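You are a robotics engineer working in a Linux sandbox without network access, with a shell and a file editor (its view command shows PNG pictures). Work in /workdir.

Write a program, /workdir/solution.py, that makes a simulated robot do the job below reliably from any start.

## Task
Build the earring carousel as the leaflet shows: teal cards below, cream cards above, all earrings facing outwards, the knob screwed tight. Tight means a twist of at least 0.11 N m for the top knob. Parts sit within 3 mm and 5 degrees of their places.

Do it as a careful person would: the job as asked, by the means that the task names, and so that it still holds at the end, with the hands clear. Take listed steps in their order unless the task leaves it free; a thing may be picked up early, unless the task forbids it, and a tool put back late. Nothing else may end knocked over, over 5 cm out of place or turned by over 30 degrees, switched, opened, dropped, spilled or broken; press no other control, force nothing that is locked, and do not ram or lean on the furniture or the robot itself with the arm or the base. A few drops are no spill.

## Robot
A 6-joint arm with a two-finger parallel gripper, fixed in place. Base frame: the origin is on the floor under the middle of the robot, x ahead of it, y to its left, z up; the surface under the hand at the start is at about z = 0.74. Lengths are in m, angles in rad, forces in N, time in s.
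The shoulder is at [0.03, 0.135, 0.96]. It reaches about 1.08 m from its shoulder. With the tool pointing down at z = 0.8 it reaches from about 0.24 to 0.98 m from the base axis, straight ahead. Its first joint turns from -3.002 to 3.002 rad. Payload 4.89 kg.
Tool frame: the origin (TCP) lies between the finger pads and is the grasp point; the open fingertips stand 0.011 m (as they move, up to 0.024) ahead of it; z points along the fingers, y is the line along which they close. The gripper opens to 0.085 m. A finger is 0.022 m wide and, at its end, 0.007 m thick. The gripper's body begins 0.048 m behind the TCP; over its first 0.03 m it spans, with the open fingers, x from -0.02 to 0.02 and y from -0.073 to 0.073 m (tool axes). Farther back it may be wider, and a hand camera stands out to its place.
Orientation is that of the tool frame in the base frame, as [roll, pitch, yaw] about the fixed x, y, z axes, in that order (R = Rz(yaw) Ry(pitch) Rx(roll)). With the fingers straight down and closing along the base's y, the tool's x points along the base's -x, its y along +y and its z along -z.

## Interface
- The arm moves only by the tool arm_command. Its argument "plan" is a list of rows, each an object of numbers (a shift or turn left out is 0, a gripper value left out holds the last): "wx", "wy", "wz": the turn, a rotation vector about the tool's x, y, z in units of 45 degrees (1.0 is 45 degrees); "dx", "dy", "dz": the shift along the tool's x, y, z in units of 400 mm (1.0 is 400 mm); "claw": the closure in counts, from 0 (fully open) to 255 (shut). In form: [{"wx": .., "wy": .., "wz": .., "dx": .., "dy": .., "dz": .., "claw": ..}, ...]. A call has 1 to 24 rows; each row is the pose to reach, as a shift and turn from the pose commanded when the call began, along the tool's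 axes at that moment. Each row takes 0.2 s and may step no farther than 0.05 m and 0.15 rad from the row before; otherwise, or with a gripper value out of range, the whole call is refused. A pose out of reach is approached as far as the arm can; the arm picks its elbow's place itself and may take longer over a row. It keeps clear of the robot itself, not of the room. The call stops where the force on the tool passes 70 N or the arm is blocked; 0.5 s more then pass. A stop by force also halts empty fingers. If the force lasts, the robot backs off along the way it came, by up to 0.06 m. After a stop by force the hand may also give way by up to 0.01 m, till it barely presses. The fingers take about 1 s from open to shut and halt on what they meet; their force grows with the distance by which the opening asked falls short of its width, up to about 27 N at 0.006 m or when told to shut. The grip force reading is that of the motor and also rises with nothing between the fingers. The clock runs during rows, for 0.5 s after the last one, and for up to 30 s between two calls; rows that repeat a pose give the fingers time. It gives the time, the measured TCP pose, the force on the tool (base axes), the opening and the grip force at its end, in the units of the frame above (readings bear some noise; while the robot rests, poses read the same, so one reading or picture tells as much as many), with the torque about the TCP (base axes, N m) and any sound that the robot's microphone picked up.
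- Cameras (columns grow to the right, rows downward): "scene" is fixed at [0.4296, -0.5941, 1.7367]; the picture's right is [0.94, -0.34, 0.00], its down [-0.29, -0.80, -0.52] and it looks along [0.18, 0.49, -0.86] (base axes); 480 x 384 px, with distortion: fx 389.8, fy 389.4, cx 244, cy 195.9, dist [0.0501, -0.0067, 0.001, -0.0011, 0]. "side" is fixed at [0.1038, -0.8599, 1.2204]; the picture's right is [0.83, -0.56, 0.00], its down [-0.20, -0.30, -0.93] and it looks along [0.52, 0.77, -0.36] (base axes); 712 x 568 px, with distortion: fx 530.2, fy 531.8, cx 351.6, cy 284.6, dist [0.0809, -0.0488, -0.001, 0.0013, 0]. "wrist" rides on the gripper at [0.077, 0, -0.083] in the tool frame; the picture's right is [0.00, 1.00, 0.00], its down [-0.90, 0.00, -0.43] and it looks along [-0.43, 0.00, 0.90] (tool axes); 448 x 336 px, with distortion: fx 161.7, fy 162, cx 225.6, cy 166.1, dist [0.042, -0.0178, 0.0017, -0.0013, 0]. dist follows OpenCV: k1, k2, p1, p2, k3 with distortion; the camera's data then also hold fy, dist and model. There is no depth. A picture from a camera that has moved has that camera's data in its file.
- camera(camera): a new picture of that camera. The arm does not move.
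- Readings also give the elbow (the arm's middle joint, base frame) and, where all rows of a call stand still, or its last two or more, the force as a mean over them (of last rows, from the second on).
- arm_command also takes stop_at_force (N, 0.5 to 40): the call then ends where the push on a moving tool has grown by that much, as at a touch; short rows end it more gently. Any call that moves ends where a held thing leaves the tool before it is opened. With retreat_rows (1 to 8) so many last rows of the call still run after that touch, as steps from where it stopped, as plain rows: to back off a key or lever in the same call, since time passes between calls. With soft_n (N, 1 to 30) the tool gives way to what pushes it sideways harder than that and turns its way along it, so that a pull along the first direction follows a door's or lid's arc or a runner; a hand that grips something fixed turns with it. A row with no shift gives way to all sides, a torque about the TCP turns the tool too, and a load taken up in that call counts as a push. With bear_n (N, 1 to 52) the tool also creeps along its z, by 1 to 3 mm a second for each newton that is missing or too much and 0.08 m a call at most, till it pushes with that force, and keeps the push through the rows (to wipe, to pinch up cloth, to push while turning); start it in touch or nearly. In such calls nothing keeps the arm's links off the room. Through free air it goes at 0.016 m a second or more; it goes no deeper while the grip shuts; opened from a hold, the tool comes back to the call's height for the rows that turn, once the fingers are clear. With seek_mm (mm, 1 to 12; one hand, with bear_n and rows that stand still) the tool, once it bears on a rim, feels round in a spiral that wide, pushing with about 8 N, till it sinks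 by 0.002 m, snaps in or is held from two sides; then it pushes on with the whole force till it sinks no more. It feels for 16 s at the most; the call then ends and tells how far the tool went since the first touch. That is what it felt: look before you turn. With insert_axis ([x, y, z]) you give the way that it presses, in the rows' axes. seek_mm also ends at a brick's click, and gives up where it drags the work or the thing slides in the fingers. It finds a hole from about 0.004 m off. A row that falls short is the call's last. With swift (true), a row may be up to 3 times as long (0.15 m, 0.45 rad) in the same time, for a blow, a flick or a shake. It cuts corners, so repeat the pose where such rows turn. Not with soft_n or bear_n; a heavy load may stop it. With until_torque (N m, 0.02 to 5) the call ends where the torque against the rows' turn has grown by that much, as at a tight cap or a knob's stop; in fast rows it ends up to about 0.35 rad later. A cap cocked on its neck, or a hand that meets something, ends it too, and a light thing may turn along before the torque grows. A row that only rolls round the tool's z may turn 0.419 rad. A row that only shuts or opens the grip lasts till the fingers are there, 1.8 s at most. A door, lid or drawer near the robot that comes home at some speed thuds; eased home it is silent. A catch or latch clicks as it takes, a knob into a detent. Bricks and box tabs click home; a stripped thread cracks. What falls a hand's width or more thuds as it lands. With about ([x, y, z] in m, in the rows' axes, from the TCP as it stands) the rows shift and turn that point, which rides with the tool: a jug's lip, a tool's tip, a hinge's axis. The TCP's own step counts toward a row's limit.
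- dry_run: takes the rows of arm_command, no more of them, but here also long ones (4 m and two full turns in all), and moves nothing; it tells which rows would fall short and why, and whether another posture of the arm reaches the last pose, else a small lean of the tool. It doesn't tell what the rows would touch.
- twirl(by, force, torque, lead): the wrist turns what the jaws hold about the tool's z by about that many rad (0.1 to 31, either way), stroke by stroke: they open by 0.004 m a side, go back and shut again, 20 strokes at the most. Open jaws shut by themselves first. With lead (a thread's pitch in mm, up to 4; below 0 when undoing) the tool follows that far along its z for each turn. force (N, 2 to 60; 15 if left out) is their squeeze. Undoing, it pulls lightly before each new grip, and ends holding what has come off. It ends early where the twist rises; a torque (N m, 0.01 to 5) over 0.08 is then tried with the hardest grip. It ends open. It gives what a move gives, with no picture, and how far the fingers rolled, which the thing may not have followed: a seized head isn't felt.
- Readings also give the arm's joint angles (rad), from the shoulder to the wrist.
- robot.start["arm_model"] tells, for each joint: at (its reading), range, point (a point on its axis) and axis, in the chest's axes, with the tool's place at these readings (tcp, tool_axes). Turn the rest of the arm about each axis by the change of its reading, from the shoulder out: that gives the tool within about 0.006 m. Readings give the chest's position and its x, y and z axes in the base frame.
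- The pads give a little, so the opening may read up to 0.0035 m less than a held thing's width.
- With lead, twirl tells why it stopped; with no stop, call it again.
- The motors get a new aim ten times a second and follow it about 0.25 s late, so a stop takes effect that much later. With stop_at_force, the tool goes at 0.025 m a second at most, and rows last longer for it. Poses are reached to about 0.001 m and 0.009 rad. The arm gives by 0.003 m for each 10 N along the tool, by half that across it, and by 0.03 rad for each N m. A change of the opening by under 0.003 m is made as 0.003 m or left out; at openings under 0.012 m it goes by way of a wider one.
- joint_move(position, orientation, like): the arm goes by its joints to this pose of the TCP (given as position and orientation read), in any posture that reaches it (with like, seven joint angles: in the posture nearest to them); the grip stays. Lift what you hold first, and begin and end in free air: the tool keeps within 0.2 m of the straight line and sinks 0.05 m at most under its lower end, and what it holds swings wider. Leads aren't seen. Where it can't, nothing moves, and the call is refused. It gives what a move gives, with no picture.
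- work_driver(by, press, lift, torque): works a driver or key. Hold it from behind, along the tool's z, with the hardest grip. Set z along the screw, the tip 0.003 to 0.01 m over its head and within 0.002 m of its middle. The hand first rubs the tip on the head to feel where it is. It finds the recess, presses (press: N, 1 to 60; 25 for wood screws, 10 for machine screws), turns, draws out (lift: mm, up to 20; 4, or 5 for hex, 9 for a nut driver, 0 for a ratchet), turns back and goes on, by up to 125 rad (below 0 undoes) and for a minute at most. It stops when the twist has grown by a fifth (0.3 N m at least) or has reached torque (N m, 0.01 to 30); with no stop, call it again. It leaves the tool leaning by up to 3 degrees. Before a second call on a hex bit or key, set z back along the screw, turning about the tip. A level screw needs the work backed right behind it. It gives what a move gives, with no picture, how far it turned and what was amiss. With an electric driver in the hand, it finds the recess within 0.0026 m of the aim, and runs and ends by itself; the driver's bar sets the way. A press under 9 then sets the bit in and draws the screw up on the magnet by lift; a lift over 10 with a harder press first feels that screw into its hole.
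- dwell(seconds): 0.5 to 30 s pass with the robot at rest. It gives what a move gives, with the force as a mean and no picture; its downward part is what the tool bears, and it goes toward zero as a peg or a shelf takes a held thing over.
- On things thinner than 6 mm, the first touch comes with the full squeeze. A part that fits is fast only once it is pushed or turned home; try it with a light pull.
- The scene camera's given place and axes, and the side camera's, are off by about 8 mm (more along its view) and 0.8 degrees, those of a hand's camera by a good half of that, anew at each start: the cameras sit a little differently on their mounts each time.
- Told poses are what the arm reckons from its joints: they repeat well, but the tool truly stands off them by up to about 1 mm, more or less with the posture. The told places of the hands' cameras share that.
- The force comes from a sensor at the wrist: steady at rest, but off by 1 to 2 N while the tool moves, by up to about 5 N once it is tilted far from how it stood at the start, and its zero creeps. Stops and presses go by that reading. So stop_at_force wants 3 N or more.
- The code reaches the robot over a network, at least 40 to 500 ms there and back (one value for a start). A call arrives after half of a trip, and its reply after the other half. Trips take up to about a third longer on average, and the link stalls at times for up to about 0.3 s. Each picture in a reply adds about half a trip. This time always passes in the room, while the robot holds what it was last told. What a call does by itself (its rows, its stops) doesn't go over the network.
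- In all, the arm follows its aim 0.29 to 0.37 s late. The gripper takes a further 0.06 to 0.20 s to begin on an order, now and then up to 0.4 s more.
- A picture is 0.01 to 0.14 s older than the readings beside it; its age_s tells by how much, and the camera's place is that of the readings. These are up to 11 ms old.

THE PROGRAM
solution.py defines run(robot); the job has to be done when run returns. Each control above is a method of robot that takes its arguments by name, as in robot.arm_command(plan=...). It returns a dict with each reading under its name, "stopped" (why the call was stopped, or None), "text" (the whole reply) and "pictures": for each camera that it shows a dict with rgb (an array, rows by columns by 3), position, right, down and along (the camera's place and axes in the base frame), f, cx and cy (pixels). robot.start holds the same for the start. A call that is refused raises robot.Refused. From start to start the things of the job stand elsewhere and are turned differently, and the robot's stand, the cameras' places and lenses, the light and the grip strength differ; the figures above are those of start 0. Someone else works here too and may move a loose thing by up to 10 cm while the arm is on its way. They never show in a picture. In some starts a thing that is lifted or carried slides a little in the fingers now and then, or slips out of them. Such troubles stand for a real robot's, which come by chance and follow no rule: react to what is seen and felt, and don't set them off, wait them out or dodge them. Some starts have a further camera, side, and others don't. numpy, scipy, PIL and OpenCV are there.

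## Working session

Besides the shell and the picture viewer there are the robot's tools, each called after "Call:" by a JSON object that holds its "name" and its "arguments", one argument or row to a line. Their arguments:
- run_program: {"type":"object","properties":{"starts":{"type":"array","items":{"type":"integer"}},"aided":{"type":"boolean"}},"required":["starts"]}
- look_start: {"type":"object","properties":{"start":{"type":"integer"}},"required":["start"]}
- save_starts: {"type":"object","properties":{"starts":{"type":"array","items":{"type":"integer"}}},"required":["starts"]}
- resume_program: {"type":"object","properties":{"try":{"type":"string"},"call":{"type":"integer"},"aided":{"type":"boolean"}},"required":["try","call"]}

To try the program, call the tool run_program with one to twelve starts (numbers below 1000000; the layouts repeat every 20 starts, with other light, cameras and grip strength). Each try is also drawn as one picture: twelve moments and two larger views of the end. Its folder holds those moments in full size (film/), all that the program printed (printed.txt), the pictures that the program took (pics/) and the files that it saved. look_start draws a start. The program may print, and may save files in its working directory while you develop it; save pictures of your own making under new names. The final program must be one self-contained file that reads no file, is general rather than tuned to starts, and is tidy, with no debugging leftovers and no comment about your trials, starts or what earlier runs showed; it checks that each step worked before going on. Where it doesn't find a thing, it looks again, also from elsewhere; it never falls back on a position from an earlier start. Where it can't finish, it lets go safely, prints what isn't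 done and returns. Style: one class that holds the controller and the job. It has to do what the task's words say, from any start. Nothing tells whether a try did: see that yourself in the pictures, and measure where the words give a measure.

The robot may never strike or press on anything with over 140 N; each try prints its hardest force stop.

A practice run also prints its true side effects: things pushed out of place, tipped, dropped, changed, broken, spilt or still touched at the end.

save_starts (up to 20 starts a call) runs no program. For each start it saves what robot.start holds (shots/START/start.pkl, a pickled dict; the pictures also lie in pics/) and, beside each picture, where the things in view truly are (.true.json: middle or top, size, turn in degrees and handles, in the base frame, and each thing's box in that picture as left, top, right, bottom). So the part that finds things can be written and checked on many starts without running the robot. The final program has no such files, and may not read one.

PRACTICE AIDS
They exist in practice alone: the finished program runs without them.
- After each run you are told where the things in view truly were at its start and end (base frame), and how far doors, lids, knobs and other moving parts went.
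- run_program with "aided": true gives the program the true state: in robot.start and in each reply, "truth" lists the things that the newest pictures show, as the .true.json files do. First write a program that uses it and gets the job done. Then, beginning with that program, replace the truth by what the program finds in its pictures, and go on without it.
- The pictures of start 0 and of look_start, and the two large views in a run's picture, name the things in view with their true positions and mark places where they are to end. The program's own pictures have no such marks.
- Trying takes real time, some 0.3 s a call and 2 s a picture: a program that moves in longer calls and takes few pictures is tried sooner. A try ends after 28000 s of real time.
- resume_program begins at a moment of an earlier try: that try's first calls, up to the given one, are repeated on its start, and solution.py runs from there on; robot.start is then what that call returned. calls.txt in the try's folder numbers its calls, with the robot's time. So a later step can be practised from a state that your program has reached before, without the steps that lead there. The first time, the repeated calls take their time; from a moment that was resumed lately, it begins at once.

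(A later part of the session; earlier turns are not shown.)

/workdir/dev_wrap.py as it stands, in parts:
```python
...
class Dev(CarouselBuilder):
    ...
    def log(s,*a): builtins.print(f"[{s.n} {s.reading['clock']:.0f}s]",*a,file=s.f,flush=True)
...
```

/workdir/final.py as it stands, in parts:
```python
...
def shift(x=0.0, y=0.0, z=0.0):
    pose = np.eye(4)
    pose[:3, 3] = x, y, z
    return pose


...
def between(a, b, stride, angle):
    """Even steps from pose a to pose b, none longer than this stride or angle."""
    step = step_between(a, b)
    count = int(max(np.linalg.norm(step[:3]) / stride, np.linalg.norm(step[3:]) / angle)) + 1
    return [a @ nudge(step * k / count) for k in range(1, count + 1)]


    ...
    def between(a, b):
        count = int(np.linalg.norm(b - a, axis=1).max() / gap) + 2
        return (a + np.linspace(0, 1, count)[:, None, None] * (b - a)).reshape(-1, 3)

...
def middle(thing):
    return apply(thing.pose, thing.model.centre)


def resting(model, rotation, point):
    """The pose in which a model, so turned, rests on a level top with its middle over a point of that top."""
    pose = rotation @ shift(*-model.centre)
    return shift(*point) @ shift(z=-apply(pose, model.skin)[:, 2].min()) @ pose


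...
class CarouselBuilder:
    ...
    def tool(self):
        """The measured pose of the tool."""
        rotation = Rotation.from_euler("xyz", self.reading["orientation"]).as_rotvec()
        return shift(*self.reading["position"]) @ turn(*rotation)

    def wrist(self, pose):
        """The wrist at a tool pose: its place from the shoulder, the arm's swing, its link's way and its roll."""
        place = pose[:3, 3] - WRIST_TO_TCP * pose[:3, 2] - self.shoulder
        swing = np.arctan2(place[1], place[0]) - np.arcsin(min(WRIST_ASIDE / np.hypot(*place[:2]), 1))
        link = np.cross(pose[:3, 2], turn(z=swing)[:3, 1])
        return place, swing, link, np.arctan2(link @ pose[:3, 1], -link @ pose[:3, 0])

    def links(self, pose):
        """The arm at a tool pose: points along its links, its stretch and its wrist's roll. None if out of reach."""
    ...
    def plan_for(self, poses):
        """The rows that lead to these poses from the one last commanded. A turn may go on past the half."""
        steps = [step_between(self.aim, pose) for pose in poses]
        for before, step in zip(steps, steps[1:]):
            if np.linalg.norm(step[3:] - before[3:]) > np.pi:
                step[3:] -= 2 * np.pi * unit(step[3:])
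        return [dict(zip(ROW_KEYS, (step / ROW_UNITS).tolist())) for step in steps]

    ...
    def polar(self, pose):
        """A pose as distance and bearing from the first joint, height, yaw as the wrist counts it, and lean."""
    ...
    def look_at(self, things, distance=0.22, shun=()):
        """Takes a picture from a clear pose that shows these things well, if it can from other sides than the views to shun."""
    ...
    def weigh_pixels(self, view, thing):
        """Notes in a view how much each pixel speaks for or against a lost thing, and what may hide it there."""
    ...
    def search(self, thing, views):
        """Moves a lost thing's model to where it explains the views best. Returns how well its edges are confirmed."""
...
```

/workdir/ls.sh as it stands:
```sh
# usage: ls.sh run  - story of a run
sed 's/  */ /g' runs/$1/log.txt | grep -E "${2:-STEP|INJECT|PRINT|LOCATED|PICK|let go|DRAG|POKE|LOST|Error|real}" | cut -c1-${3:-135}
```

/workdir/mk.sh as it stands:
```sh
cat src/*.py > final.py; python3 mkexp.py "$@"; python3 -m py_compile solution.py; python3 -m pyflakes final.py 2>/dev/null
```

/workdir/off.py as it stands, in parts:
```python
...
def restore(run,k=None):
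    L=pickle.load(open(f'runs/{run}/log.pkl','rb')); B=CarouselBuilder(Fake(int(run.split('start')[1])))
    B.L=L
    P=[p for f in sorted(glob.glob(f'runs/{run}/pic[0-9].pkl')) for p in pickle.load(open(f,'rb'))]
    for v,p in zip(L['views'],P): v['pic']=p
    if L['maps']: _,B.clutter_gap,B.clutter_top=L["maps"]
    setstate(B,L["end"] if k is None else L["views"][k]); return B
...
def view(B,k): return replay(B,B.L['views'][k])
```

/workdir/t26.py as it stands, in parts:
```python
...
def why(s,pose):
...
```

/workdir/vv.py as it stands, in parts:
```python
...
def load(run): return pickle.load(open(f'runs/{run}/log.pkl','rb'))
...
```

Call:
{"name": "resume_program", "arguments": {
  "try": "033_start1",
  "call": 160,
  "aided": true
}}

```text
start 1: the program ran to its end; ended at 524 s after 51 calls; force stops 0; side effects: none; picture: runs/045_start1/film.png
truly, at the start (base frame, m): carousel foot middle [0.522, -0.202, 0.842], turned 178.0 degrees; bearing ring middle [0.617, 0.223, 0.745], turned 160.0 degrees; spacer tube middle [0.598, 0.156, 0.767], turned -3.0 degrees; large tier middle [0.545, 0.011, 0.76], turned 19.0 degrees; earring card middle [0.684, 0.153, 0.782], turned -89.0 degrees; earring card middle [0.688, -0.051, 0.782], turned -89.0 degrees; earring card middle [0.743, -0.382, 0.782], turned -90.0 degrees; earring card middle [0.743, -0.45, 0.782], turned -90.0 degrees; small tier middle [0.613, -0.374, 0.775], turned -78.0 degrees; earring card middle [0.685, 0.085, 0.782], turned -89.0 degrees; earring card middle [0.69, -0.119, 0.782], turned -89.0 degrees; earring card middle [0.743, -0.314, 0.782], turned -90.0 degrees; earring card middle [0.743, -0.586, 0.782], turned -90.0 degrees; top knob middle [0.594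, -0.634, 0.749], turned 8.0 degrees; earring card middle [0.687, 0.017, 0.782], turned -89.0 degrees; card rack middle [0.689, 0.017, 0.751], turned -89.0 degrees
truly, at the end (base frame, m): carousel foot middle [0.522, -0.202, 0.842], turned 178.0 degrees; bearing ring middle [0.522, -0.201, 0.761], turned 85.0 degrees; spacer tube middle [0.522, -0.201, 0.834], turned -29.0 degrees; large tier middle [0.521, -0.202, 0.786], turned 19.0 degrees; earring card middle [0.684, 0.153, 0.782], turned -89.0 degrees; earring card middle [0.688, -0.051, 0.782], turned -89.0 degrees; earring card middle [0.743, -0.382, 0.782], turned -90.0 degrees; earring card middle [0.743, -0.45, 0.782], turned -90.0 degrees; small tier middle [0.522, -0.201, 0.896], turned -70.0 degrees; earring card middle [0.685, 0.085, 0.782], turned -89.0 degrees; earring card middle [0.69, -0.119, 0.782], turned -89.0 degrees; earring card middle [0.743, -0.314, 0.782], turned -90.0 degrees; earring card middle [0.743, -0.586, 0.782], turned -90.0 degrees; top knob middle [0.594, -0.634, 0.749], turned 8.0 degrees; earring card middle [0.687, 0.017, 0.782], turned -89.0 degrees; card rack middle [0.745, -0.45, 0.751], turned -90.0 degrees
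The carousel is built.
```

```bash
cd /workdir; sh ls.sh 045_start1 "STEP|INJECT|PRINT|LOCATED|PICK|let go|DRAG|POKE|LOST|Error|real|STOP|MOVED|SLIDE" 170; sh mk.sh "dict(only=[0,11,12],drops={'card':1.0},when=(0,0.1),limit=330,seed=1)"
```

```text
[0 399s] STEP 9 the small tier
[2 402s] LOST ['small tier'] v 0
[4 408s] LOCATED small tier at [ 612.8 -236. 32.5] lean 124 x_up 0.83 top -141 base None err [-0.2 0. -0.4] yaw -4.7 tilt 123
[10 431s] POKE True (-67, array([ 589. , -178.5, 53.6])) from at [ 612.8 -236. 32.5] lean 124 x_up 0.83 top -141 base N
[14 442s] LOCATED small tier at [ 652.4 -297.1 32.2] lean 123 x_up 0.83 top -139 base None err [ 0.4 -0.1 -0.7] yaw -0.8 tilt 123
[14 442s] PICK small tier tilt -60 gyaw -176.5 roll 1.2 span 0.51 gaps [20. 20. 20. 20. 20. 11.9 20. ]
[25 464s] SLIDE small tier world [-0.4 0.8 0.7] tilt 123.0 -> 1.0 at [0.419, -0.419, 0.819] after 8.2 w 0.0331
[26 471s] STOP [4] row 12: the force on the tool changed by [0.4197, -0.4105, 0.8024] [0.4, 2.0, 1.7] 0.0331 
[27 475s] let go at 0.3 F [0.4, 2.0, 1.7]
[33 488s] LOCATED small tier at [ 420.4 -420.1 35. ] lean 0 x_up 0.00 top 0 base None err [ 0.4 -0.1 0.1] yaw -0.4 tilt 0
[33 488s] PICK small tier tilt 0 gyaw 0.0 roll 0.5 span 0.45 gaps [20. 20. 20. 20. 20. 20. 20.]
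[47 517s] let go at 0.1 F [-0.3, 2.2, 2.1]
[51 524s] PRINT The carousel is built.
[51 524s] real 102 cpu 26 pics 11
```

Call:
{"name": "run_program", "arguments": {
  "starts": [47,21,28,39],
  "aided": true
}}

```text
start 47: the program ran to its end; ended at 191 s after 95 calls; force stops 0; side effects: none; picture: runs/046_start47/film.png
truly, at the start (base frame, m): carousel foot middle [0.448, -0.451, 0.842], turned -22.0 degrees; bearing ring middle [0.634, -0.566, 0.745], turned -15.0 degrees; spacer tube middle [0.526, -0.125, 0.767], turned 50.0 degrees; large tier middle [0.599, -0.327, 0.76], turned 135.0 degrees; earring card middle [0.909, -0.282, 0.782], turned -137.0 degrees; earring card middle [0.759, -0.42, 0.782], turned -137.0 degrees; earring card middle [0.375, -0.733, 0.782], turned -136.0 degrees; earring card middle [0.326, -0.78, 0.782], turned -136.0 degrees; small tier middle [0.242, -0.567, 0.775], turned -41.0 degrees; earring card middle [0.859, -0.328, 0.782], turned -137.0 degrees; earring card middle [0.709, -0.466, 0.782], turned -137.0 degrees; earring card middle [0.424, -0.685, 0.782], turned -136.0 degrees; earring card middle [0.229, -0.875, 0.782], turned -136.0 degrees; top knob middle [0.234, -0.961, 0.749], turned -102.0 degrees
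truly, at the end (base frame, m): carousel foot middle [0.448, -0.451, 0.842], turned -22.0 degrees; bearing ring middle [0.634, -0.566, 0.745], turned -15.0 degrees; spacer tube middle [0.526, -0.125, 0.767], turned 50.0 degrees; large tier middle [0.599, -0.327, 0.76], turned 135.0 degrees; earring card middle [0.909, -0.281, 0.782], turned -137.0 degrees; earring card middle [0.759, -0.419, 0.782], turned -137.0 degrees; earring card middle [0.375, -0.733, 0.782], turned -136.0 degrees; earring card middle [0.326, -0.781, 0.782], turned -136.0 degrees; small tier middle [0.242, -0.567, 0.775], turned -41.0 degrees; earring card middle [0.27, -0.535, 0.78], turned 139.0 degrees; earring card middle [0.709, -0.465, 0.782], turned -137.0 degrees; earring card middle [0.424, -0.685, 0.782], turned -136.0 degrees; earring card middle [0.228, -0.876, 0.782], turned -136.0 degrees; top knob middle [0.234, -0.961, 0.749], turned -102.0 degrees; earring card middle [0.278, -0.828, 0.782], turned -136.0 degrees
Setback at cream card 1: the arm stopped in row 0: the held thing left the tool.
Setback at cream card 2: the arm stopped in row 0: the held thing left the tool.
Setback at cream card 2: the arm did not get where it was sent.
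Setback at cream card 2: the arm did not get where it was sent.
Setback at cream card 2: the arm did not get where it was sent.
Setback at cream card 2: the arm did not get where it was sent.
Setback at cream card 2: the arm did not get where it was sent.
Setback at cream card 2: the arm did not get where it was sent.
Setback at cream card 2: the arm did not get where it was sent.
Not done: cream card 2, cream card 3, cream card 4, the check of the cream cards

start 21: the program ran to its end; ended at 346 s after 143 calls; force stops 0; side effects: none; picture: runs/046_start21/film.png
truly, at the start (base frame, m): carousel foot middle [0.522, -0.202, 0.842], turned 178.0 degrees; bearing ring middle [0.617, 0.223, 0.745], turned 160.0 degrees; spacer tube middle [0.598, 0.156, 0.767], turned -3.0 degrees; large tier middle [0.545, 0.011, 0.76], turned 19.0 degrees; earring card middle [0.684, 0.153, 0.782], turned -89.0 degrees; earring card middle [0.688, -0.051, 0.782], turned -89.0 degrees; earring card middle [0.743, -0.382, 0.782], turned -90.0 degrees; earring card middle [0.743, -0.45, 0.782], turned -90.0 degrees; small tier middle [0.613, -0.374, 0.775], turned -78.0 degrees; earring card middle [0.685, 0.085, 0.782], turned -89.0 degrees; earring card middle [0.69, -0.119, 0.782], turned -89.0 degrees; earring card middle [0.743, -0.314, 0.782], turned -90.0 degrees; earring card middle [0.743, -0.586, 0.782], turned -90.0 degrees; top knob middle [0.594, -0.634, 0.749], turned 8.0 degrees; earring card middle [0.687, 0.017, 0.782], turned -89.0 degrees; card rack middle [0.689, 0.017, 0.751], turned -89.0 degrees
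truly, at the end (base frame, m): carousel foot middle [0.522, -0.202, 0.842], turned 178.0 degrees; bearing ring middle [0.617, 0.223, 0.745], turned 160.0 degrees; spacer tube middle [0.598, 0.156, 0.767], turned -3.0 degrees; large tier middle [0.545, 0.011, 0.76], turned 19.0 degrees; earring card middle [0.684, 0.153, 0.782], turned -89.0 degrees; earring card middle [0.688, -0.051, 0.782], turned -89.0 degrees; earring card middle [0.742, -0.382, 0.782], turned -90.0 degrees; earring card middle [0.742, -0.45, 0.782], turned -90.0 degrees; small tier middle [0.613, -0.374, 0.775], turned -78.0 degrees; earring card middle [0.685, 0.085, 0.782], turned -89.0 degrees; earring card middle [0.69, -0.119, 0.782], turned -89.0 degrees; earring card middle [0.623, -0.415, 0.78], turned 12.0 degrees; earring card middle [0.572, -0.383, 0.78], turned -78.0 degrees; top knob middle [0.594, -0.634, 0.749], turned 8.0 degrees; earring card middle [0.743, -0.518, 0.782], turned -90.0 degrees; card rack middle [0.744, -0.45, 0.751], turned -90.0 degrees
Setback at cream card 1: the arm stopped in row 0: the held thing left the tool.
Setback at cream card 2: the arm stopped in row 0: the held thing left the tool.
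The carousel is built.

start 28: the program ran to its end; ended at 383 s after 139 calls; force stops 0; side effects: none; picture: runs/046_start28/film.png
truly, at the start (base frame, m): carousel foot middle [0.64, -0.178, 0.842], turned 119.0 degrees; bearing ring middle [0.758, 0.367, 0.745], turned 171.0 degrees; spacer tube middle [0.776, 0.04, 0.767], turned -51.0 degrees; large tier middle [0.646, 0.202, 0.76], turned 46.0 degrees; earring card middle [0.891, 0.217, 0.782], turned -97.0 degrees; earring card middle [0.864, 0.015, 0.782], turned -97.0 degrees; earring card middle [0.873, -0.331, 0.782], turned -104.0 degrees; earring card middle [0.857, -0.397, 0.782], turned -104.0 degrees; small tier middle [0.686, -0.381, 0.775], turned 51.0 degrees; earring card middle [0.882, 0.15, 0.782], turned -97.0 degrees; earring card middle [0.856, -0.053, 0.782], turned -97.0 degrees; earring card middle [0.889, -0.265, 0.782], turned -104.0 degrees; earring card middle [0.824, -0.529, 0.782], turned -104.0 degrees; top knob middle [0.793, -0.146, 0.749], turned -80.0 degrees
truly, at the end (base frame, m): carousel foot middle [0.64, -0.178, 0.842], turned 119.0 degrees; bearing ring middle [0.758, 0.367, 0.745], turned 171.0 degrees; spacer tube middle [0.776, 0.04, 0.767], turned -51.0 degrees; large tier middle [0.646, 0.202, 0.76], turned 46.0 degrees; earring card middle [0.891, 0.217, 0.782], turned -97.0 degrees; earring card middle [0.864, 0.015, 0.782], turned -97.0 degrees; earring card middle [0.873, -0.331, 0.782], turned -104.0 degrees; earring card middle [0.857, -0.397, 0.782], turned -104.0 degrees; small tier middle [0.685, -0.38, 0.775], turned 51.0 degrees; earring card middle [0.882, 0.15, 0.782], turned -97.0 degrees; earring card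 middle [0.856, -0.053, 0.782], turned -97.0 degrees; earring card middle [0.718, -0.408, 0.78], turned 51.0 degrees; earring card middle [0.652, -0.354, 0.78], turned -129.0 degrees; top knob middle [0.793, -0.146, 0.749], turned -80.0 degrees; earring card middle [0.84, -0.463, 0.782], turned -104.0 degrees; card rack middle [0.859, -0.397, 0.751], turned -104.0 degrees
Setback at cream card 1: the arm stopped in row 0: the held thing left the tool.
Setback at cream card 2: the arm stopped in row 0: the held thing left the tool.
The carousel is built.

start 39: the program ran to its end; ended at 931 s after 331 calls; force stops 0; side effects: ec cream3 on the floor; picture: runs/046_start39/film.png
truly, at the start (base frame, m): carousel foot middle [0.567, -0.231, 0.842], turned -90.0 degrees; bearing ring middle [0.813, -0.145, 0.745], turned -112.0 degrees; spacer tube middle [0.631, 0.183, 0.767], turned -129.0 degrees; large tier middle [0.498, 0.018, 0.76], turned -176.0 degrees; earring card middle [0.742, 0.18, 0.782], turned -91.0 degrees; earring card middle [0.739, -0.024, 0.782], turned -91.0 degrees; earring card middle [0.746, -0.342, 0.782], turned -77.0 degrees; earring card middle [0.761, -0.408, 0.782], turned -77.0 degrees; small tier middle [0.568, -0.459, 0.775], turned -176.0 degrees; earring card middle [0.741, 0.112, 0.782], turned -91.0 degrees; earring card middle [0.739, -0.092, 0.782], turned -91.0 degrees; earring card middle [0.73, -0.276, 0.782], turned -77.0 degrees; earring card middle [0.793, -0.54, 0.782], turned -77.0 degrees; top knob middle [0.605, -0.357, 0.749], turned 72.0 degrees; card rack middle [0.763, -0.408, 0.751], turned -77.0 degrees
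truly, at the end (base frame, m): carousel foot middle [0.567, -0.231, 0.842], turned -90.0 degrees; bearing ring middle [0.813, -0.145, 0.745], turned -112.0 degrees; spacer tube middle [0.631, 0.183, 0.767], turned -129.0 degrees; large tier middle [0.498, 0.018, 0.76], turned -176.0 degrees; earring card middle [0.742, 0.18, 0.782], turned -91.0 degrees; earring card middle [0.739, -0.024, 0.782], turned -91.0 degrees; earring card middle [0.746, -0.342, 0.782], turned -77.0 degrees; earring card middle [0.761, -0.408, 0.782], turned -77.0 degrees; small tier middle [0.568, -0.459, 0.775], turned -176.0 degrees; earring card middle [0.741, 0.112, 0.782], turned -91.0 degrees; earring card middle [0.739, -0.092, 0.782], turned -91.0 degrees; earring card middle [0.73, -0.276, 0.782], turned -77.0 degrees; earring card middle [0.337, -0.375, 0.002], turned -107.0 degrees; top knob middle [0.605, -0.357, 0.749], turned 72.0 degrees
Setback at cream card 1: the arm stopped in row 0: the held thing left the tool.
Setback at cream card 1: the arm did not get where it was sent.
Setback at cream card 1: the cream card has left the fingers.
Setback at cream card 1: the cream card is nowhere to be seen.
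Setback at cream card 1: the cream card is nowhere to be seen.
Setback at cream card 1: the cream card is nowhere to be seen.
Setback at cream card 1: the cream card is nowhere to be seen.
elf.robot.arm_command(plan=plan, **options)
                   ~~~~~~~~~~~~~~~~~~~~~~^^^^^^^^^^^^^^^^^^^^^^
  File "solution.py", line 2029, in call
    if s.n>EXP.get('limit',700): raise SystemExit('call limit')
                                 ^^^^^^^^^^^^^^^^^^^^^^^^^^^^^^
SystemExit: call limit
```

```bash
cd /workdir; P="STEP|INJECT|PRINT|LOCATED|PICK|let go|DRAG|POKE|Error|real|MOVED|SLIDE|rehearse|picked"; for r in 47 21 28 39; do echo == $r; sh ls.sh 046_start$r "$P" 170 | head -42; done
```

```text
== 47
[0 0s] STEP 0 finding the parts
[27 85s] STEP 11 cream card 1
[29 88s] PICK cream card tilt 30 gyaw -90.0 roll -1.4 span 0.71 gaps [20. 20. 20. 20. 20. 20. 20.]
[35 98s] picked w 0.0019 err [-0.5 -1.6 0.6] yaw -0.5 tilt 0
[35 98s] INJECT cream card row 0 of 24
[37 98s] SLIDE cream card world [ 54.1 -50.3 -29.3] tilt 0.0 -> 1.0 at [0.86, -0.327, 0.782] after 4.9 w 0.0
[37 102s] PRINT Setback at cream card 1: the arm stopped in row 0: the held thing left the tool.
[43 111s] LOCATED cream card at [ 860.3 -327.6 42. ] lean 0 x_up 0.00 top 0 base rack err [ 0.3 -0.6 0.5] yaw -0.4 tilt 1
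[45 114s] PICK cream card tilt 30 gyaw -90.0 roll -1.4 span 0.71 gaps [20. 20. 20. 20. 20. 20. 20.]
[51 125s] picked w 0.0019 err [ 1.4 -0.1 0.7] yaw 0.6 tilt 0
[57 137s] let go at 0.8 F [-0.8, 0.8, -0.9]
[61 144s] STEP 12 cream card 2
[63 148s] PICK cream card tilt 30 gyaw 90.0 roll 0.9 span 0.73 gaps [20. 20. 20. 20. 20. 20. 20.]
[69 158s] picked w 0.0019 err [ 1. -0.5 0.7] yaw 0.2 tilt 0
[69 158s] INJECT cream card row 0 of 18
[71 158s] SLIDE cream card world [ 43.7 -54.6 -28.1] tilt 0.0 -> 2.0 at [0.228, -0.876, 0.782] after 4.9 w 0.0
[71 162s] PRINT Setback at cream card 2: the arm stopped in row 0: the held thing left the tool.
[77 172s] PRINT Setback at cream card 2: the arm did not get where it was sent.
[80 175s] PRINT Setback at cream card 2: the arm did not get where it was sent.
[83 178s] PRINT Setback at cream card 2: the arm did not get where it was sent.
[86 181s] PRINT Setback at cream card 2: the arm did not get where it was sent.
[89 185s] PRINT Setback at cream card 2: the arm did not get where it was sent.
[92 188s] PRINT Setback at cream card 2: the arm did not get where it was sent.
[95 191s] PRINT Setback at cream card 2: the arm did not get where it was sent.
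[95 191s] PRINT Not done: cream card 2, cream card 3, cream card 4, the check of the cream cards
[95 191s] real 159 cpu 38 pics 24
== 21
[0 0s] STEP 0 finding the parts
[26 84s] STEP 11 cream card 1
[28 87s] PICK cream card tilt 0 gyaw 90.0 roll 0.7 span 0.8 gaps [20. 20. 20. 20. 20. 20. 20.]
[34 99s] picked w 0.0021 err [1.4 1.1 0.8] yaw 0.1 tilt 0
[34 99s] INJECT cream card row 0 of 14
[36 99s] SLIDE cream card world [ 28.6 -1.6 -66. ] tilt 0.0 -> 99.0 at [0.701, -0.586, 0.745] after 4.8 w 0.0
[36 103s] PRINT Setback at cream card 1: the arm stopped in row 0: the held thing left the tool.
[42 113s] LOCATED cream card at [ 701.8 -584.6 6.3] lean 99 x_up 0.99 top 180 base None err [0.8 1.4 1.7] yaw 10.1 tilt 99
[47 127s] POKE True (112, array([ 696. , -611.5, -0. ])) from at [ 701.8 -584.6 6.3] lean 99 x_up 0.99 top 180 base Non
[51 133s] LOCATED cream card at [ 689. -515.3 6. ] lean 97 x_up -0.99 top 161 base None err [1. 1.7 1.5] yaw -0.2 tilt 97
[56 147s] POKE True (-113, array([ 691.7, -488.6, 0. ])) from at [ 689. -515.3 6. ] lean 97 x_up -0.99 top 161 base No
[60 154s] LOCATED cream card at [ 662.5 -585.5 1. ] lean 90 x_up -1.00 top 158 base None err [ 1.5 0.5 -0.5] yaw -8.0 tilt 90
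[67 191s] DRAG True 72 at [ 397. -571.5 1. ] lean 90 x_up -1.00 top 158 base None err [-3. 1.5 -0.5] yaw -6.0 tilt 90
[75 212s] DRAG True 32 at [ 288.8 -621.1 1. ] lean 90 x_up -1.00 top 156 base None err [-1.2 0.9 -0.5] yaw -6.7 tilt 90
[82 228s] DRAG True 19 at [ 286.7 -613.7 1. ] lean 90 x_up -1.00 top -180 base None err [ 0.7 2.3 -0.5] yaw -6.7 tilt 90
[89 242s] DRAG True 15 at [ 233.8 -621.2 1. ] lean 90 x_up -1.00 top 179 base None err [-0.2 0.8 -0.5] yaw -7.5 tilt 90
[91 245s] PICK cream card tilt 0 gyaw 90.0 roll -1.6 span 0.69 gaps [20. 20. 20. 20. 20. 8.5 20. ]
[91 245s] rehearse [ 149.1 -623.4 741.5]
[97 256s] picked w 0.0021 err [1.2 0.7 1.5] yaw 16.4 tilt 90
[98 256s] SLIDE cream card world [-0. -0.6 -1.2] tilt 91.0 -> 0.0 at [0.56, -0.382, 0.81] after 7.5 w 0.0021
[103 268s] let go at 0.5 F [-0.9, -0.6, 1.2]
[107 276s] STEP 12 cream card 2
[109 279s] PICK cream card tilt 30 gyaw 90.0 roll 1.1 span 0.6 gaps [20. 20. 20. 20. 20. 20. 20.]
[115 290s] picked w 0.0021 err [1.6 1.3 0.4] yaw 0.0 tilt 0
[115 290s] INJECT cream card row 0 of 18
[117 290s] SLIDE cream card world [ 28.2 24.2 -29.7] tilt 0.0 -> 2.0 at [0.743, -0.314, 0.782] after 4.8 w 0.0
[117 293s] PRINT Setback at cream card 2: the arm stopped in row 0: the held thing left the tool.
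[126 314s] LOCATED cream card at [ 743. -313. 42.] lean 0 x_up 0.00 top 0 base rack err [0. 1. 0.5] yaw 0.1 tilt 2
[128 318s] PICK cream card tilt 30 gyaw 90.0 roll 1.1 span 0.6 gaps [20. 20. 20. 20. 20. 20. 20.]
[134 329s] picked w 0.0021 err [1.1 1. 0.6] yaw -0.0 tilt 0
[138 335s] SLIDE cream card world [-1.3 -1.6 -0.6] tilt 1.0 -> 0.0 at [0.622, -0.414, 0.785] after 10.1 w 0.0021
[139 339s] let go at 0.3 F [-1.9, 0.7, 1.1]
[143 346s] PRINT The carousel is built.
[143 346s] real 288 cpu 71 pics 36
== 28
[0 0s] STEP 0 finding the parts
[27 87s] STEP 11 cream card 1
[29 90s] PICK cream card tilt 30 gyaw 90.0 roll 1.1 span 0.79 gaps [20. 20. 20. 20. 20. 20. 20.]
[35 103s] picked w 0.0021 err [ 0.8 -1. -0.3] yaw 0.1 tilt 0
[35 103s] INJECT cream card row 0 of 18
[37 103s] SLIDE cream card world [ 68.5 -13.1 -28.7] tilt 0.0 -> 0.0 at [0.825, -0.529, 0.782] after 5.6 w 0.0
[37 107s] PRINT Setback at cream card 1: the arm stopped in row 0: the held thing left the tool.
[45 124s] LOCATED cream card at [ 825.8 -529.9 42. ] lean 0 x_up 0.00 top 0 base rack err [ 0.8 -0.9 -0.1] yaw 0.2 tilt 0
[47 128s] PICK cream card tilt 30 gyaw 90.0 roll 1.1 span 0.79 gaps [20. 20. 20. 20. 20. 20. 20.]
[53 140s] picked w 0.0021 err [ 0.8 -0.4 -0.4] yaw 0.3 tilt 0
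[58 151s] let go at 0.1 F [-0.4, 1.0, 0.7]
[62 159s] STEP 12 cream card 2
[64 163s] PICK cream card tilt 30 gyaw -90.0 roll -2.0 span 0.79 gaps [20. 20. 20. 20. 20. 20. 20.]
[70 176s] picked w 0.0021 err [ 0.9 -0.4 -0.6] yaw -0.1 tilt 0
[70 176s] INJECT cream card row 1 of 20
[72 176s] SLIDE cream card world [ 4.4 3.3 -65.5] tilt 1.0 -> 98.0 at [0.844, -0.257, 0.745] after 5.9 w 0.0
[72 180s] PRINT Setback at cream card 2: the arm stopped in row 0: the held thing left the tool.
[78 191s] LOCATED cream card at [ 844.6 -257.8 5.3] lean 97 x_up -0.99 top 165 base None err [ 0.6 -0.8 0.3] yaw -15.3 tilt 98
[83 209s] POKE True (90, array([ 836.8, -283.9, 0. ])) from at [ 844.6 -257.8 5.3] lean 97 x_up -0.99 top 165 base No
[87 217s] LOCATED cream card at [ 843.9 -183.7 1. ] lean 90 x_up -1.00 top 177 base None err [ 0.9 0.3 -1.1] yaw -3.0 tilt 90
[94 257s] DRAG True 72 at [ 769. -441.3 1. ] lean 90 x_up -1.00 top 177 base None err [-4. -9.3 -1.1] yaw -6.0 tilt 90
[103 290s] DRAG True 72 at [ 532. -503.7 1. ] lean 90 x_up -1.00 top -180 base None err [-8. -1.7 -1.1] yaw -5.1 tilt 90
[111 315s] DRAG True 43 at [ 385.4 -443.7 1. ] lean 90 x_up -1.00 top -178 base None err [-3.6 2.3 -1.1] yaw -3.5 tilt 90
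[118 331s] DRAG True 16 at [ 330.4 -443.6 1. ] lean 90 x_up -1.00 top -178 base None err [ 0.4 0.4 -1.1] yaw -3.2 tilt 90
[120 333s] PICK cream card tilt 0 gyaw -90.0 roll 1.6 span 0.58 gaps [20. 20. 20. 20. 20. 9.6 20. ]
[120 333s] rehearse [ 244.4 -453.1 740.9]
[128 355s] picked w 0.0021 err [0.8 0.8 0.8] yaw 5.8 tilt 90
[129 355s] SLIDE cream card world [0.3 0.5 0.5] tilt 92.0 -> 13.0 at [0.639, -0.511, 0.811] after 8.2 w 0.0021
[130 361s] SLIDE cream card world [ 0.8 -0.8 -0.9] tilt 13.0 -> 0.0 at [0.718, -0.407, 0.809] after 11.0 w 0.0021
[134 370s] let go at 0.2 F [0.2, 1.9, 0.3]
[139 383s] PRINT The carousel is built.
[139 383s] real 296 cpu 64 pics 34
== 39
[0 0s] STEP 0 finding the parts
[26 82s] STEP 11 cream card 1
[28 85s] PICK cream card tilt 30 gyaw 90.0 roll 0.6 span 0.72 gaps [20. 20. 20. 20. 20. 20. 20.]
[34 96s] picked w 0.0019 err [ 2.2 0.9 -0.7] yaw 0.6 tilt 0
[34 96s] INJECT cream card row 1 of 18
[36 96s] SLIDE cream card world [ 47.6 3.4 -67.3] tilt 0.0 -> 97.0 at [0.742, -0.554, 0.744] after 5.3 w 0.0
[36 99s] PRINT Setback at cream card 1: the arm stopped in row 0: the held thing left the tool.
[42 108s] LOCATED cream card at [ 742.8 -553. 6.3] lean 97 x_up -0.99 top -166 base None err [0.8 1. 2.4] yaw 3.2 tilt 97
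[47 122s] POKE True (135, array([ 757.2, -578.4, 0. ])) from at [ 742.8 -553. 6.3] lean 97 x_up -0.99 top -166 base N
[51 129s] LOCATED cream card at [ 720.6 -499.1 1. ] lean 90 x_up -1.00 top -175 base None err [ 1.6 -0.1 -1. ] yaw -42.7 tilt 90
[58 167s] DRAG True 72 at [ 468.4 -580.2 1. ] lean 90 x_up -1.00 top -175 base None err [-5.6 -1.2 -1. ] yaw -42.7 tilt 90
[67 192s] DRAG True 49 at [ 288.1 -559.8 1. ] lean 90 x_up -1.00 top -175 base None err [-0.9 1.2 -1. ] yaw -42.5 tilt 90
[74 206s] DRAG True 16 at [ 233.1 -559.9 1. ] lean 90 x_up -1.00 top -175 base None err [ 2.1 -0.9 -1. ] yaw -42.5 tilt 90
[76 208s] PICK cream card tilt 0 gyaw 90.0 roll -1.6 span 0.53 gaps [20. 20. 20. 20. 20. 10.7 20. ]
[76 208s] rehearse [ 146.7 -564. 741. ]
[82 221s] picked w 0.0019 err [ 1.9 -0.5 0.9] yaw 39.0 tilt 90
[83 221s] SLIDE cream card world [-0.1 0.3 -2.2] tilt 92.0 -> 74.0 at [0.229, -0.559, 0.789] after 3.9 w 0.0019
[84 224s] SLIDE cream card world [-0.4 -0.5 1.1] tilt 74.0 -> 90.0 at [0.231, -0.559, 0.769] after 5.5 w 0.0019
[84 225s] PRINT Setback at cream card 1: the arm did not get where it was sent.
[85 225s] SLIDE cream card world [ 7.7 -1.5 6.7] tilt 90.0 -> 62.0 at [0.221, -0.558, 0.759] after 7.9 w 0.007
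[85 228s] PRINT Setback at cream card 1: the cream card has left the fingers.
[144 389s] PRINT Setback at cream card 1: the cream card is nowhere to be seen.
[204 563s] PRINT Setback at cream card 1: the cream card is nowhere to be seen.
[265 736s] PRINT Setback at cream card 1: the cream card is nowhere to be seen.
[324 908s] PRINT Setback at cream card 1: the cream card is nowhere to be seen.
 s.log('STEP',s.step,name); r=super().persist(name,step)
 super().locate(thing); s.log(' LOCATED',thing.name,s.pstr(thing))
[331 931s] real 830 cpu 333 pics 136
```

```bash
cd /workdir; cat > t31.py <<'E'
import pickle,sys,numpy as np
L=pickle.load(open(f'runs/{sys.argv[1]}/log.pkl','rb')); t0,t1=map(float,sys.argv[2:4])
for n,k,r in L['calls']:
    if t0<=r.get('clock',-1)<=t1: print(n,k,r['clock'],r['position'],r['orientation'],r['width'],r['joint angles'],r['stopped'],{a:b for a,b in r.items() if 'short' in a or 'note' in a})
E
python3 t31.py 046_start47 158 182; echo; python3 t31.py 046_start39 208 230;  sed -n 70,82p runs/046_start47/calls.txt | cut -c1-250; sed -n 78,88p runs/046_start39/calls.txt | cut -c1-250
```

```text
arm_command {} 158.5 [0.235, -0.8725, 0.8587] [3.14, 0.524, 0.77] 0.0019 [-1.412, 1.016, 0.0, 0.941, 2.278, 1.993, 0.89] None {}
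arm_command {} 161.8 [0.1891, -0.818, 0.8586] [3.138, 0.525, 0.77] 0.0 [-1.461, 0.86, 0.0, 1.251, 2.456, 1.976, 0.84] stopped in row 0: the held thing left the tool {}
arm_command {} 163.5 [0.189, -0.818, 0.8586] [3.138, 0.525, 0.77] 0.0179 [-1.461, 0.86, 0.0, 1.251, 2.456, 1.976, 0.84] None {}
arm_command {} 164.7 [0.1891, -0.8181, 0.8981] [3.138, 0.524, 0.77] 0.0179 [-1.461, 0.813, 0.0, 1.229, 2.384, 1.976, 0.84] None {}
arm_command {} 166.8 [0.2661, -0.7759, 0.9619] [-3.136, 0.436, 0.529] 0.0851 [-1.356, 0.763, 0.0, 1.066, 1.965, 1.986, 1.229] None {}
arm_command {} 170.8 [-0.0949, -0.6993, 0.9622] [3.14, 0.125, 0.527] 0.0851 [-1.951, 0.531, 0.0, 1.391, 2.021, 1.648, 0.66] None {}
arm_command {} 171.7 [-0.0948, -0.6994, 0.9621] [-3.141, 0.125, 0.527] 0.0851 [-1.95, 0.531, 0.0, 1.389, 2.019, 1.649, 0.661] None {}
arm_command {} 173.1 [-0.0949, -0.6994, 0.9621] [-3.141, 0.127, 0.527] 0.0851 [-1.95, 0.531, 0.0, 1.389, 2.021, 1.649, 0.661] None {}
arm_command {} 174.0 [-0.095, -0.6987, 0.9632] [-3.141, 0.127, 0.527] 0.0851 [-1.951, 0.529, 0.0, 1.391, 2.019, 1.649, 0.66] None {}
arm_command {} 174.9 [-0.0949, -0.7, 0.9617] [-3.141, 0.125, 0.527] 0.0848 [-1.95, 0.532, 0.0, 1.388, 2.021, 1.649, 0.661] None {}
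arm_command {} 176.3 [-0.095, -0.6999, 0.9618] [-3.141, 0.125, 0.527] 0.0848 [-1.95, 0.532, 0.0, 1.389, 2.021, 1.649, 0.661] None {}
arm_command {} 177.2 [-0.0949, -0.6987, 0.9618] [-3.141, 0.127, 0.527] 0.0851 [-1.951, 0.531, 0.0, 1.393, 2.021, 1.649, 0.661] None {}
arm_command {} 178.2 [-0.0939, -0.6988, 0.9625] [-3.141, 0.127, 0.527] 0.0851 [-1.95, 0.529, 0.0, 1.391, 2.019, 1.649, 0.661] None {}
arm_command {} 179.5 [-0.0941, -0.6988, 0.9622] [-3.141, 0.125, 0.527] 0.0851 [-1.95, 0.529, 0.0, 1.391, 2.021, 1.649, 0.661] None {}
arm_command {} 180.4 [-0.0943, -0.6978, 0.9623] [-3.141, 0.127, 0.527] 0.0851 [-1.95, 0.527, 0.0, 1.395, 2.023, 1.649, 0.661] None {}
arm_command {} 181.4 [-0.0943, -0.6999, 0.9624] [-3.141, 0.125, 0.527] 0.0851 [-1.95, 0.532, 0.0, 1.388, 2.019, 1.649, 0.661] None {}

arm_command {} 208.5 [0.2519, -0.5707, 0.8446] [3.138, 0.001, 2.622] 0.0851 [-1.471, 0.461, 0.0, 1.817, 2.274, 1.567, -0.951] None {}
arm_command {} 214.8 [0.1471, -0.564, 0.741] [1.574, -0.002, 1.396] 0.0198 [-2.101, 0.988, 0.0, 1.702, 1.126, 0.358, -1.562] None {}
arm_command {} 215.7 [0.1548, -0.5629, 0.741] [1.572, -0.002, 1.396] 0.0198 [-2.089, 0.984, 0.0, 1.712, 1.133, 0.346, -1.562] None {}
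arm_command {'stop_at_force': 6} 217.9 [0.1862, -0.5597, 0.7406] [1.572, -0.002, 1.398] 0.0198 [-2.04, 0.974, 0.0, 1.745, 1.157, 0.295, -1.562] None {}
arm_command {} 219.7 [0.1867, -0.56, 0.7427] [1.562, -0.002, 1.398] 0.0026 [-2.039, 0.979, 0.0, 1.733, 1.112, 0.295, -1.597] None {}
arm_command {} 221.3 [0.1867, -0.5601, 0.7698] [1.569, -0.002, 1.398] 0.0019 [-2.039, 0.915, 0.0, 1.759, 1.1, 0.295, -1.573] None {}
arm_command {} 223.6 [0.1866, -0.5607, 0.8038] [1.862, -0.002, 1.399] 0.0019 [-2.019, 0.675, 0.0, 2.004, 1.937, 0.4, -0.78] None {}
arm_command {} 225.2 [0.1865, -0.5596, 0.7701] [1.569, 0.002, 1.396] 0.0019 [-2.039, 0.913, 0.0, 1.761, 1.1, 0.295, -1.576] None {}
arm_command {} 227.6 [0.1869, -0.5602, 0.7879] [2.496, 0.004, 1.398] 0.007 [-1.855, 0.536, 0.0, 2.066, 2.522, 0.929, -0.14] None {}
70 160.1 s arm_command
71 161.8 s arm_command
72 163.5 s arm_command
73 164.7 s arm_command
74 166.8 s arm_command
75 166.9 s camera
76 170.8 s arm_command
77 171.7 s arm_command
78 173.1 s arm_command
79 174.0 s arm_command
80 174.9 s arm_command
81 176.3 s arm_command
82 177.2 s arm_command
78 214.8 s arm_command
79 215.7 s arm_command
80 217.9 s arm_command
81 219.7 s arm_command
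82 221.3 s arm_command
83 223.6 s arm_command
84 225.2 s arm_command
85 227.6 s arm_command
86 230.3 s arm_command
87 231.7 s arm_command
88 235.2 s arm_command
```

```bash
cd /workdir; cat > t32.py <<'E'
exec(open('t26.py').read().split("for lay in map")[0])
def show(s,poses,*a,**k):
    for p in poses:
        w=s.wrist(p); l=s.links(p); print('  ',p[:3,3],p[:3,2],s.polar(p)[3:],'swing %.2f link %.2f roll %.2f'%(w[1],np.linalg.norm(w[2]),w[3]),l and round(l.span,2),why(s,p))
    raise StopIteration
B=restore('046_start47'); k=max(k for k,v in enumerate(B.L['views']) if v['n']<=76); print(k,B.L['views'][k]['n']); B=restore('046_start47',k); v=view(B,k); B.drive=lambda *a,**k:show(B,*a)
t=[t for t in B.things if t.lost][0]; print(middle(t)); B.weigh_pixels(v,t); t.pose=resting(t.model,np.eye(4),[*middle(t)[:2],B.table]); sh=B.search(t,[v]); print(sh,middle(t))
try: B.look_at([t],(0.19 if sh>0.2 else 0.27)+0.026,[v])
except StopIteration: pass
E
python3 t32.py; grep -n "search" runs/046_start47/log.txt | tail -3 | cut -c1-200
```

```text
23 75
[ 0.19 -0.82  0.77]
0.21212121212121213 [-0.2  -0.61  0.74]
   [ 0.25 -0.78  0.96] [-0.36 -0.2  -0.91] [-2.62 -0.   -0.42] swing -1.37 link 0.92 roll 1.22 0.7 
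   [ 0.22 -0.78  0.96] [-0.34 -0.19 -0.92] [-2.62 -0.   -0.4 ] swing -1.42 link 0.93 roll 1.17 0.69 
   [ 0.17 -0.77  0.96] [-0.31 -0.18 -0.93] [-2.62 -0.   -0.36] swing -1.49 link 0.95 roll 1.10 0.68 
   [ 0.13 -0.77  0.96] [-0.28 -0.16 -0.95] [-2.62 -0.   -0.33] swing -1.55 link 0.96 roll 1.04 0.67 
   [ 0.09 -0.76  0.96] [-0.25 -0.15 -0.96] [-2.62 -0.   -0.3 ] swing -1.62 link 0.97 roll 0.98 0.66 
   [ 0.05 -0.75  0.96] [-0.22 -0.13 -0.97] [-2.62 -0.   -0.26] swing -1.68 link 0.98 roll 0.92 0.65 
   [ 0.01 -0.74  0.96] [-0.19 -0.11 -0.97] [-2.62 -0.   -0.23] swing -1.75 link 0.99 roll 0.85 0.64 
   [-0.03 -0.73  0.96] [-0.17 -0.09 -0.98] [-2.62 -0.   -0.19] swing -1.82 link 0.99 roll 0.79 0.64 
   [-0.07 -0.71  0.96] [-0.13 -0.08 -0.99] [-2.62 -0.   -0.16] swing -1.89 link 0.99 roll 0.73 0.63 
   [-0.1  -0.69  0.96] [-0.1  -0.06 -0.99] [-2.62 -0.   -0.12] swing -1.95 link 1.00 roll 0.66 0.63 
   [-0.14 -0.68  0.97] [-0.07 -0.04 -1.  ] [-2.62 -0.   -0.09] swing -2.02 link 1.00 roll 0.60 0.63 
   [-0.16 -0.66  1.  ] [-0.06 -0.03 -1.  ] [-2.62 -0.   -0.07] swing -2.05 link 1.00 roll 0.56 0.64 
   [-0.19 -0.64  0.99] [-0.02 -0.01 -1.  ] [-2.62 -0.   -0.03] swing -2.12 link 1.00 roll 0.50 0.63 
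   [-0.2  -0.64  0.95] [-0.02 -0.01 -1.  ] [-2.62 -0.   -0.02] swing -2.14 link 1.00 roll 0.48 0.62 
   [-0.2  -0.63  0.91] [-0.01 -0.01 -1.  ] [-2.62 -0.   -0.02] swing -2.15 link 1.00 roll 0.47 0.6 
   [-0.2  -0.63  0.88] [-0.01 -0.01 -1.  ] [-2.62 -0.   -0.01] swing -2.15 link 1.00 roll 0.47 0.59 
   [-0.21 -0.62  0.87] [ 0.  0. -1.] [-2.62  0.    0.  ] swing -2.17 link 1.00 roll 0.44 0.59 
   [-0.21 -0.62  0.87] [ 0.  0. -1.] [-2.62  0.    0.  ] swing -2.17 link 1.00 roll 0.44 0.59 
44:[41 107s]   search cream card [15] 0.59 at [ 859.7 -328.4   42. ] lean 0 x_up 0.00 top 0 base rack err [-0.3 -1.4  0.5] yaw -0.6 tilt 1 cpu 0.5
45:[43 111s]   search cream card [15, 16] 0.82 at [ 860.3 -327.6   42. ] lean 0 x_up 0.00 top 0 base rack err [ 0.3 -0.6  0.5] yaw -0.4 tilt 1 cpu 0.9
73:[75 167s]   search cream card [23] 0.21 at [-200.6 -612.6    1. ] lean 90 x_up 1.00 top 129 base None err [-470.6  -77.6  -38.5] yaw -31.7 tilt 3 cpu 0.5
```

```bash
cd /workdir; cat > x1.txt <<'E'
def say(r): B.log('T',r['position'],r['joint angles'],r['text'][:420].replace('\n',' | '))
R=robot if 0 else B.robot
say(R.start)
B.aim=B.tool(); B.things=[]
def go(p):
    try:
        plan=B.plan_for(between(B.aim,p,0.02,0.1)); d=R.dry_run(plan=plan); B.log('D',d['text'][:500].replace('\n',' | '))
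        B.reading=R.arm_command(plan=plan); say(B.reading); B.aim=B.tool()
    except Exception as e: B.log('E',e)
go(shift(z=0.04)@B.aim)
go(shift(x=0.04)@B.aim)
go(shift(y=-0.04)@B.aim)
go(shift(y=0.04)@B.aim)
go(shift(z=-0.04)@B.aim)
try:
    r=R.joint_move(position=[0.2,-0.7,1.05],orientation=[3.14,0,0.5]); say(r)
except Exception as e: B.log('E',e)
E
sh mk.sh "dict(code=open('x1.txt').read(),limit=40)" 046_start47:23:12
```

```text
046_start47:23:12 view 23 call 75 skip 12
```

Call:
{"name": "resume_program", "arguments": {
  "try": "046_start47",
  "call": 76,
  "aided": true
}}

```text
start 47: the program ran to its end; ended at 178 s after 11 calls; force stops 0; side effects: none; picture: runs/047_start47/film.png
truly, at the start (base frame, m): carousel foot middle [0.448, -0.451, 0.842], turned -22.0 degrees; bearing ring middle [0.634, -0.566, 0.745], turned -15.0 degrees; spacer tube middle [0.526, -0.125, 0.767], turned 50.0 degrees; large tier middle [0.599, -0.327, 0.76], turned 135.0 degrees; earring card middle [0.909, -0.282, 0.782], turned -137.0 degrees; earring card middle [0.759, -0.42, 0.782], turned -137.0 degrees; earring card middle [0.375, -0.733, 0.782], turned -136.0 degrees; earring card middle [0.326, -0.78, 0.782], turned -136.0 degrees; small tier middle [0.242, -0.567, 0.775], turned -41.0 degrees; earring card middle [0.859, -0.328, 0.782], turned -137.0 degrees; earring card middle [0.709, -0.466, 0.782], turned -137.0 degrees; earring card middle [0.424, -0.685, 0.782], turned -136.0 degrees; earring card middle [0.229, -0.875, 0.782], turned -136.0 degrees; top knob middle [0.234, -0.961, 0.749], turned -102.0 degrees
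truly, at the end (base frame, m): carousel foot middle [0.448, -0.451, 0.842], turned -22.0 degrees; bearing ring middle [0.634, -0.566, 0.745], turned -15.0 degrees; spacer tube middle [0.526, -0.125, 0.767], turned 50.0 degrees; large tier middle [0.599, -0.327, 0.76], turned 135.0 degrees; earring card middle [0.909, -0.281, 0.782], turned -137.0 degrees; earring card middle [0.759, -0.419, 0.782], turned -137.0 degrees; earring card middle [0.375, -0.733, 0.782], turned -136.0 degrees; earring card middle [0.326, -0.781, 0.782], turned -136.0 degrees; small tier middle [0.242, -0.567, 0.775], turned -41.0 degrees; earring card middle [0.27, -0.535, 0.78], turned 139.0 degrees; earring card middle [0.709, -0.465, 0.782], turned -137.0 degrees; earring card middle [0.424, -0.685, 0.782], turned -136.0 degrees; earring card middle [0.228, -0.876, 0.782], turned -136.0 degrees; top knob middle [0.234, -0.961, 0.749], turned -102.0 degrees; earring card middle [0.278, -0.828, 0.782], turned -136.0 degrees; card rack middle [0.328, -0.782, 0.751], turned -136.0 degrees
```

```bash
cd /workdir; cat runs/047_start47/log.txt | cut -c1-700
```

```text
[0 171s] T [-0.0948, -0.6994, 0.9622] [-1.951, 0.531, 0.0, 1.391, 2.021, 1.648, 0.66] clock: 170.8 | position: [-0.0948, -0.6994, 0.9622] | orientation: [3.14, 0.126, 0.527] | ft_force: [0.6, -0.2, -0.3] | ft_torque: [0.03, 0.07, -0.01] | width: 0.0851 | finger_force: 0.0 | joint angles: [-1.951, 0.531, 0.0, 1.391, 2.021, 1.648, 0.66] | elbow: [-0.013, -0.202, 1.3271] | out of reach, approached as far as the arm can: row 10 (row 10: the arm would meet the robot's body; short by 0.009 m and 0.0 rad) | joints allow a turn 
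[1 171s] D would fall short: row 1, 2 (row 1: the arm would meet the robot's body; short by 0.015 m and 0.0 rad; no clear posture reaches the last pose from here; it does with the tool turned by [0.227, 0.122, -0.035] rad about the base axes)
[2 172s] T [-0.0948, -0.6992, 0.9671] [-1.95, 0.527, 0.0, 1.382, 2.009, 1.649, 0.661] clock: 171.8 | position: [-0.0948, -0.6992, 0.9671] | orientation: [-3.141, 0.126, 0.527] | ft_force: [-0.1, -0.2, -1.0] | ft_torque: [0.01, -0.02, 0.0] | width: 0.0851 | finger_force: 0.1 | joint angles: [-1.95, 0.527, 0.0, 1.382, 2.009, 1.649, 0.661] | elbow: [-0.0132, -0.2009, 1.3272] | out of reach, approached as far as the arm can: row 1 (row 1: the arm would meet the robot's body; short by 0.015 m and 0.0 rad) | joints allow a tur
[3 172s] D every row is in reach
[4 173s] T [-0.0553, -0.6991, 0.9668] [-1.895, 0.511, 0.0, 1.407, 2.014, 1.655, 0.716] clock: 173.0 | position: [-0.0553, -0.6991, 0.9668] | orientation: [-3.141, 0.127, 0.527] | ft_force: [-0.3, 0.0, -0.1] | ft_torque: [0.0, -0.05, 0.01] | width: 0.0851 | finger_force: 0.1 | joint angles: [-1.895, 0.511, 0.0, 1.407, 2.014, 1.655, 0.716] | elbow: [-0.0002, -0.199, 1.331] | joints allow a turn about the tool's z of: [2.269, -3.665] | chest position: [-0.0001, -0.0001, 0.9599] | chest axes: [[1.0, 0.0, 0.0], [0.0, 1.0, 0.0], 
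[5 173s] D every row is in reach
[6 174s] T [-0.0546, -0.7397, 0.9669] [-1.876, 0.606, 0.0, 1.253, 1.951, 1.656, 0.735] clock: 174.3 | position: [-0.0546, -0.7397, 0.9669] | orientation: [-3.14, 0.126, 0.527] | ft_force: [0.2, 0.1, -0.5] | ft_torque: [-0.02, 0.01, 0.0] | width: 0.0851 | finger_force: 0.1 | joint angles: [-1.876, 0.606, 0.0, 1.253, 1.951, 1.656, 0.735] | elbow: [-0.0061, -0.2332, 1.3088] | joints allow a turn about the tool's z of: [2.269, -3.665] | chest position: [-0.0001, -0.0002, 0.9599] | chest axes: [[1.0, 0.0, 0.0], [0.0, 1.0, 0.0], 
[7 174s] D every row is in reach
[8 176s] T [-0.055, -0.6997, 0.9666] [-1.895, 0.513, 0.0, 1.405, 2.014, 1.653, 0.716] clock: 175.7 | position: [-0.055, -0.6997, 0.9666] | orientation: [3.14, 0.127, 0.527] | ft_force: [0.0, -0.6, -0.1] | ft_torque: [0.08, -0.03, -0.01] | width: 0.0851 | finger_force: 0.1 | joint angles: [-1.895, 0.513, 0.0, 1.405, 2.014, 1.653, 0.716] | elbow: [0.0001, -0.2002, 1.3301] | joints allow a turn about the tool's z of: [2.269, -3.665] | chest position: [-0.0001, -0.0001, 0.9599] | chest axes: [[1.0, 0.0, 0.0], [0.0, 1.0, 0.0], 
[9 176s] D every row is in reach
[10 177s] T [-0.055, -0.6988, 0.927] [-1.895, 0.548, 0.0, 1.459, 2.101, 1.655, 0.716] clock: 176.9 | position: [-0.055, -0.6988, 0.927] | orientation: [-3.141, 0.125, 0.527] | ft_force: [-0.1, -0.2, 0.6] | ft_torque: [0.03, -0.04, 0.01] | width: 0.0848 | finger_force: 0.1 | joint angles: [-1.895, 0.548, 0.0, 1.459, 2.101, 1.655, 0.716] | elbow: [-0.0041, -0.212, 1.3231] | joints allow a turn about the tool's z of: [2.269, -3.665] | chest position: [-0.0001, -0.0001, 0.9599] | chest axes: [[1.0, 0.0, 0.0], [0.0, 1.0, 0.0], 
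[10 177s]    joint_move {'position': [0.2, -0.7, 1.05], 'orientation': [3.14, 0, 0.5]} {'stopped': None, 'position': [0.2005, -0.7003, 1.0504], 'ft_force': [-0.5, 0.2, -0.5], 'ft_torque': [-0.04, -0.1, 0.0], 'width': 0.0851, 'finger_force': 0.1}
[11 177s] T [0.2005, -0.7003, 1.0504] [-1.562, 0.518, 0.0, 1.145, 1.667, 1.573, 1.079] clock: 178.3 | position: [0.2005, -0.7003, 1.0504] | orientation: [3.14, 0.001, 0.501] | ft_force: [-0.5, 0.2, -0.5] | ft_torque: [-0.04, -0.1, 0.0] | width: 0.0851 | finger_force: 0.1 | joint angles: [-1.562, 0.518, 0.0, 1.145, 1.667, 1.573, 1.079] | elbow: [0.069, -0.2111, 1.329] | chest position: [0.0, -0.0001, 0.9599] | chest axes: [[1.0, 0.0003, 0.0], [-0.0003, 1.0, 0.0], [0.0, 0.0, 1.0]]
[11 177s] real 4 cpu 1 pics 0
```

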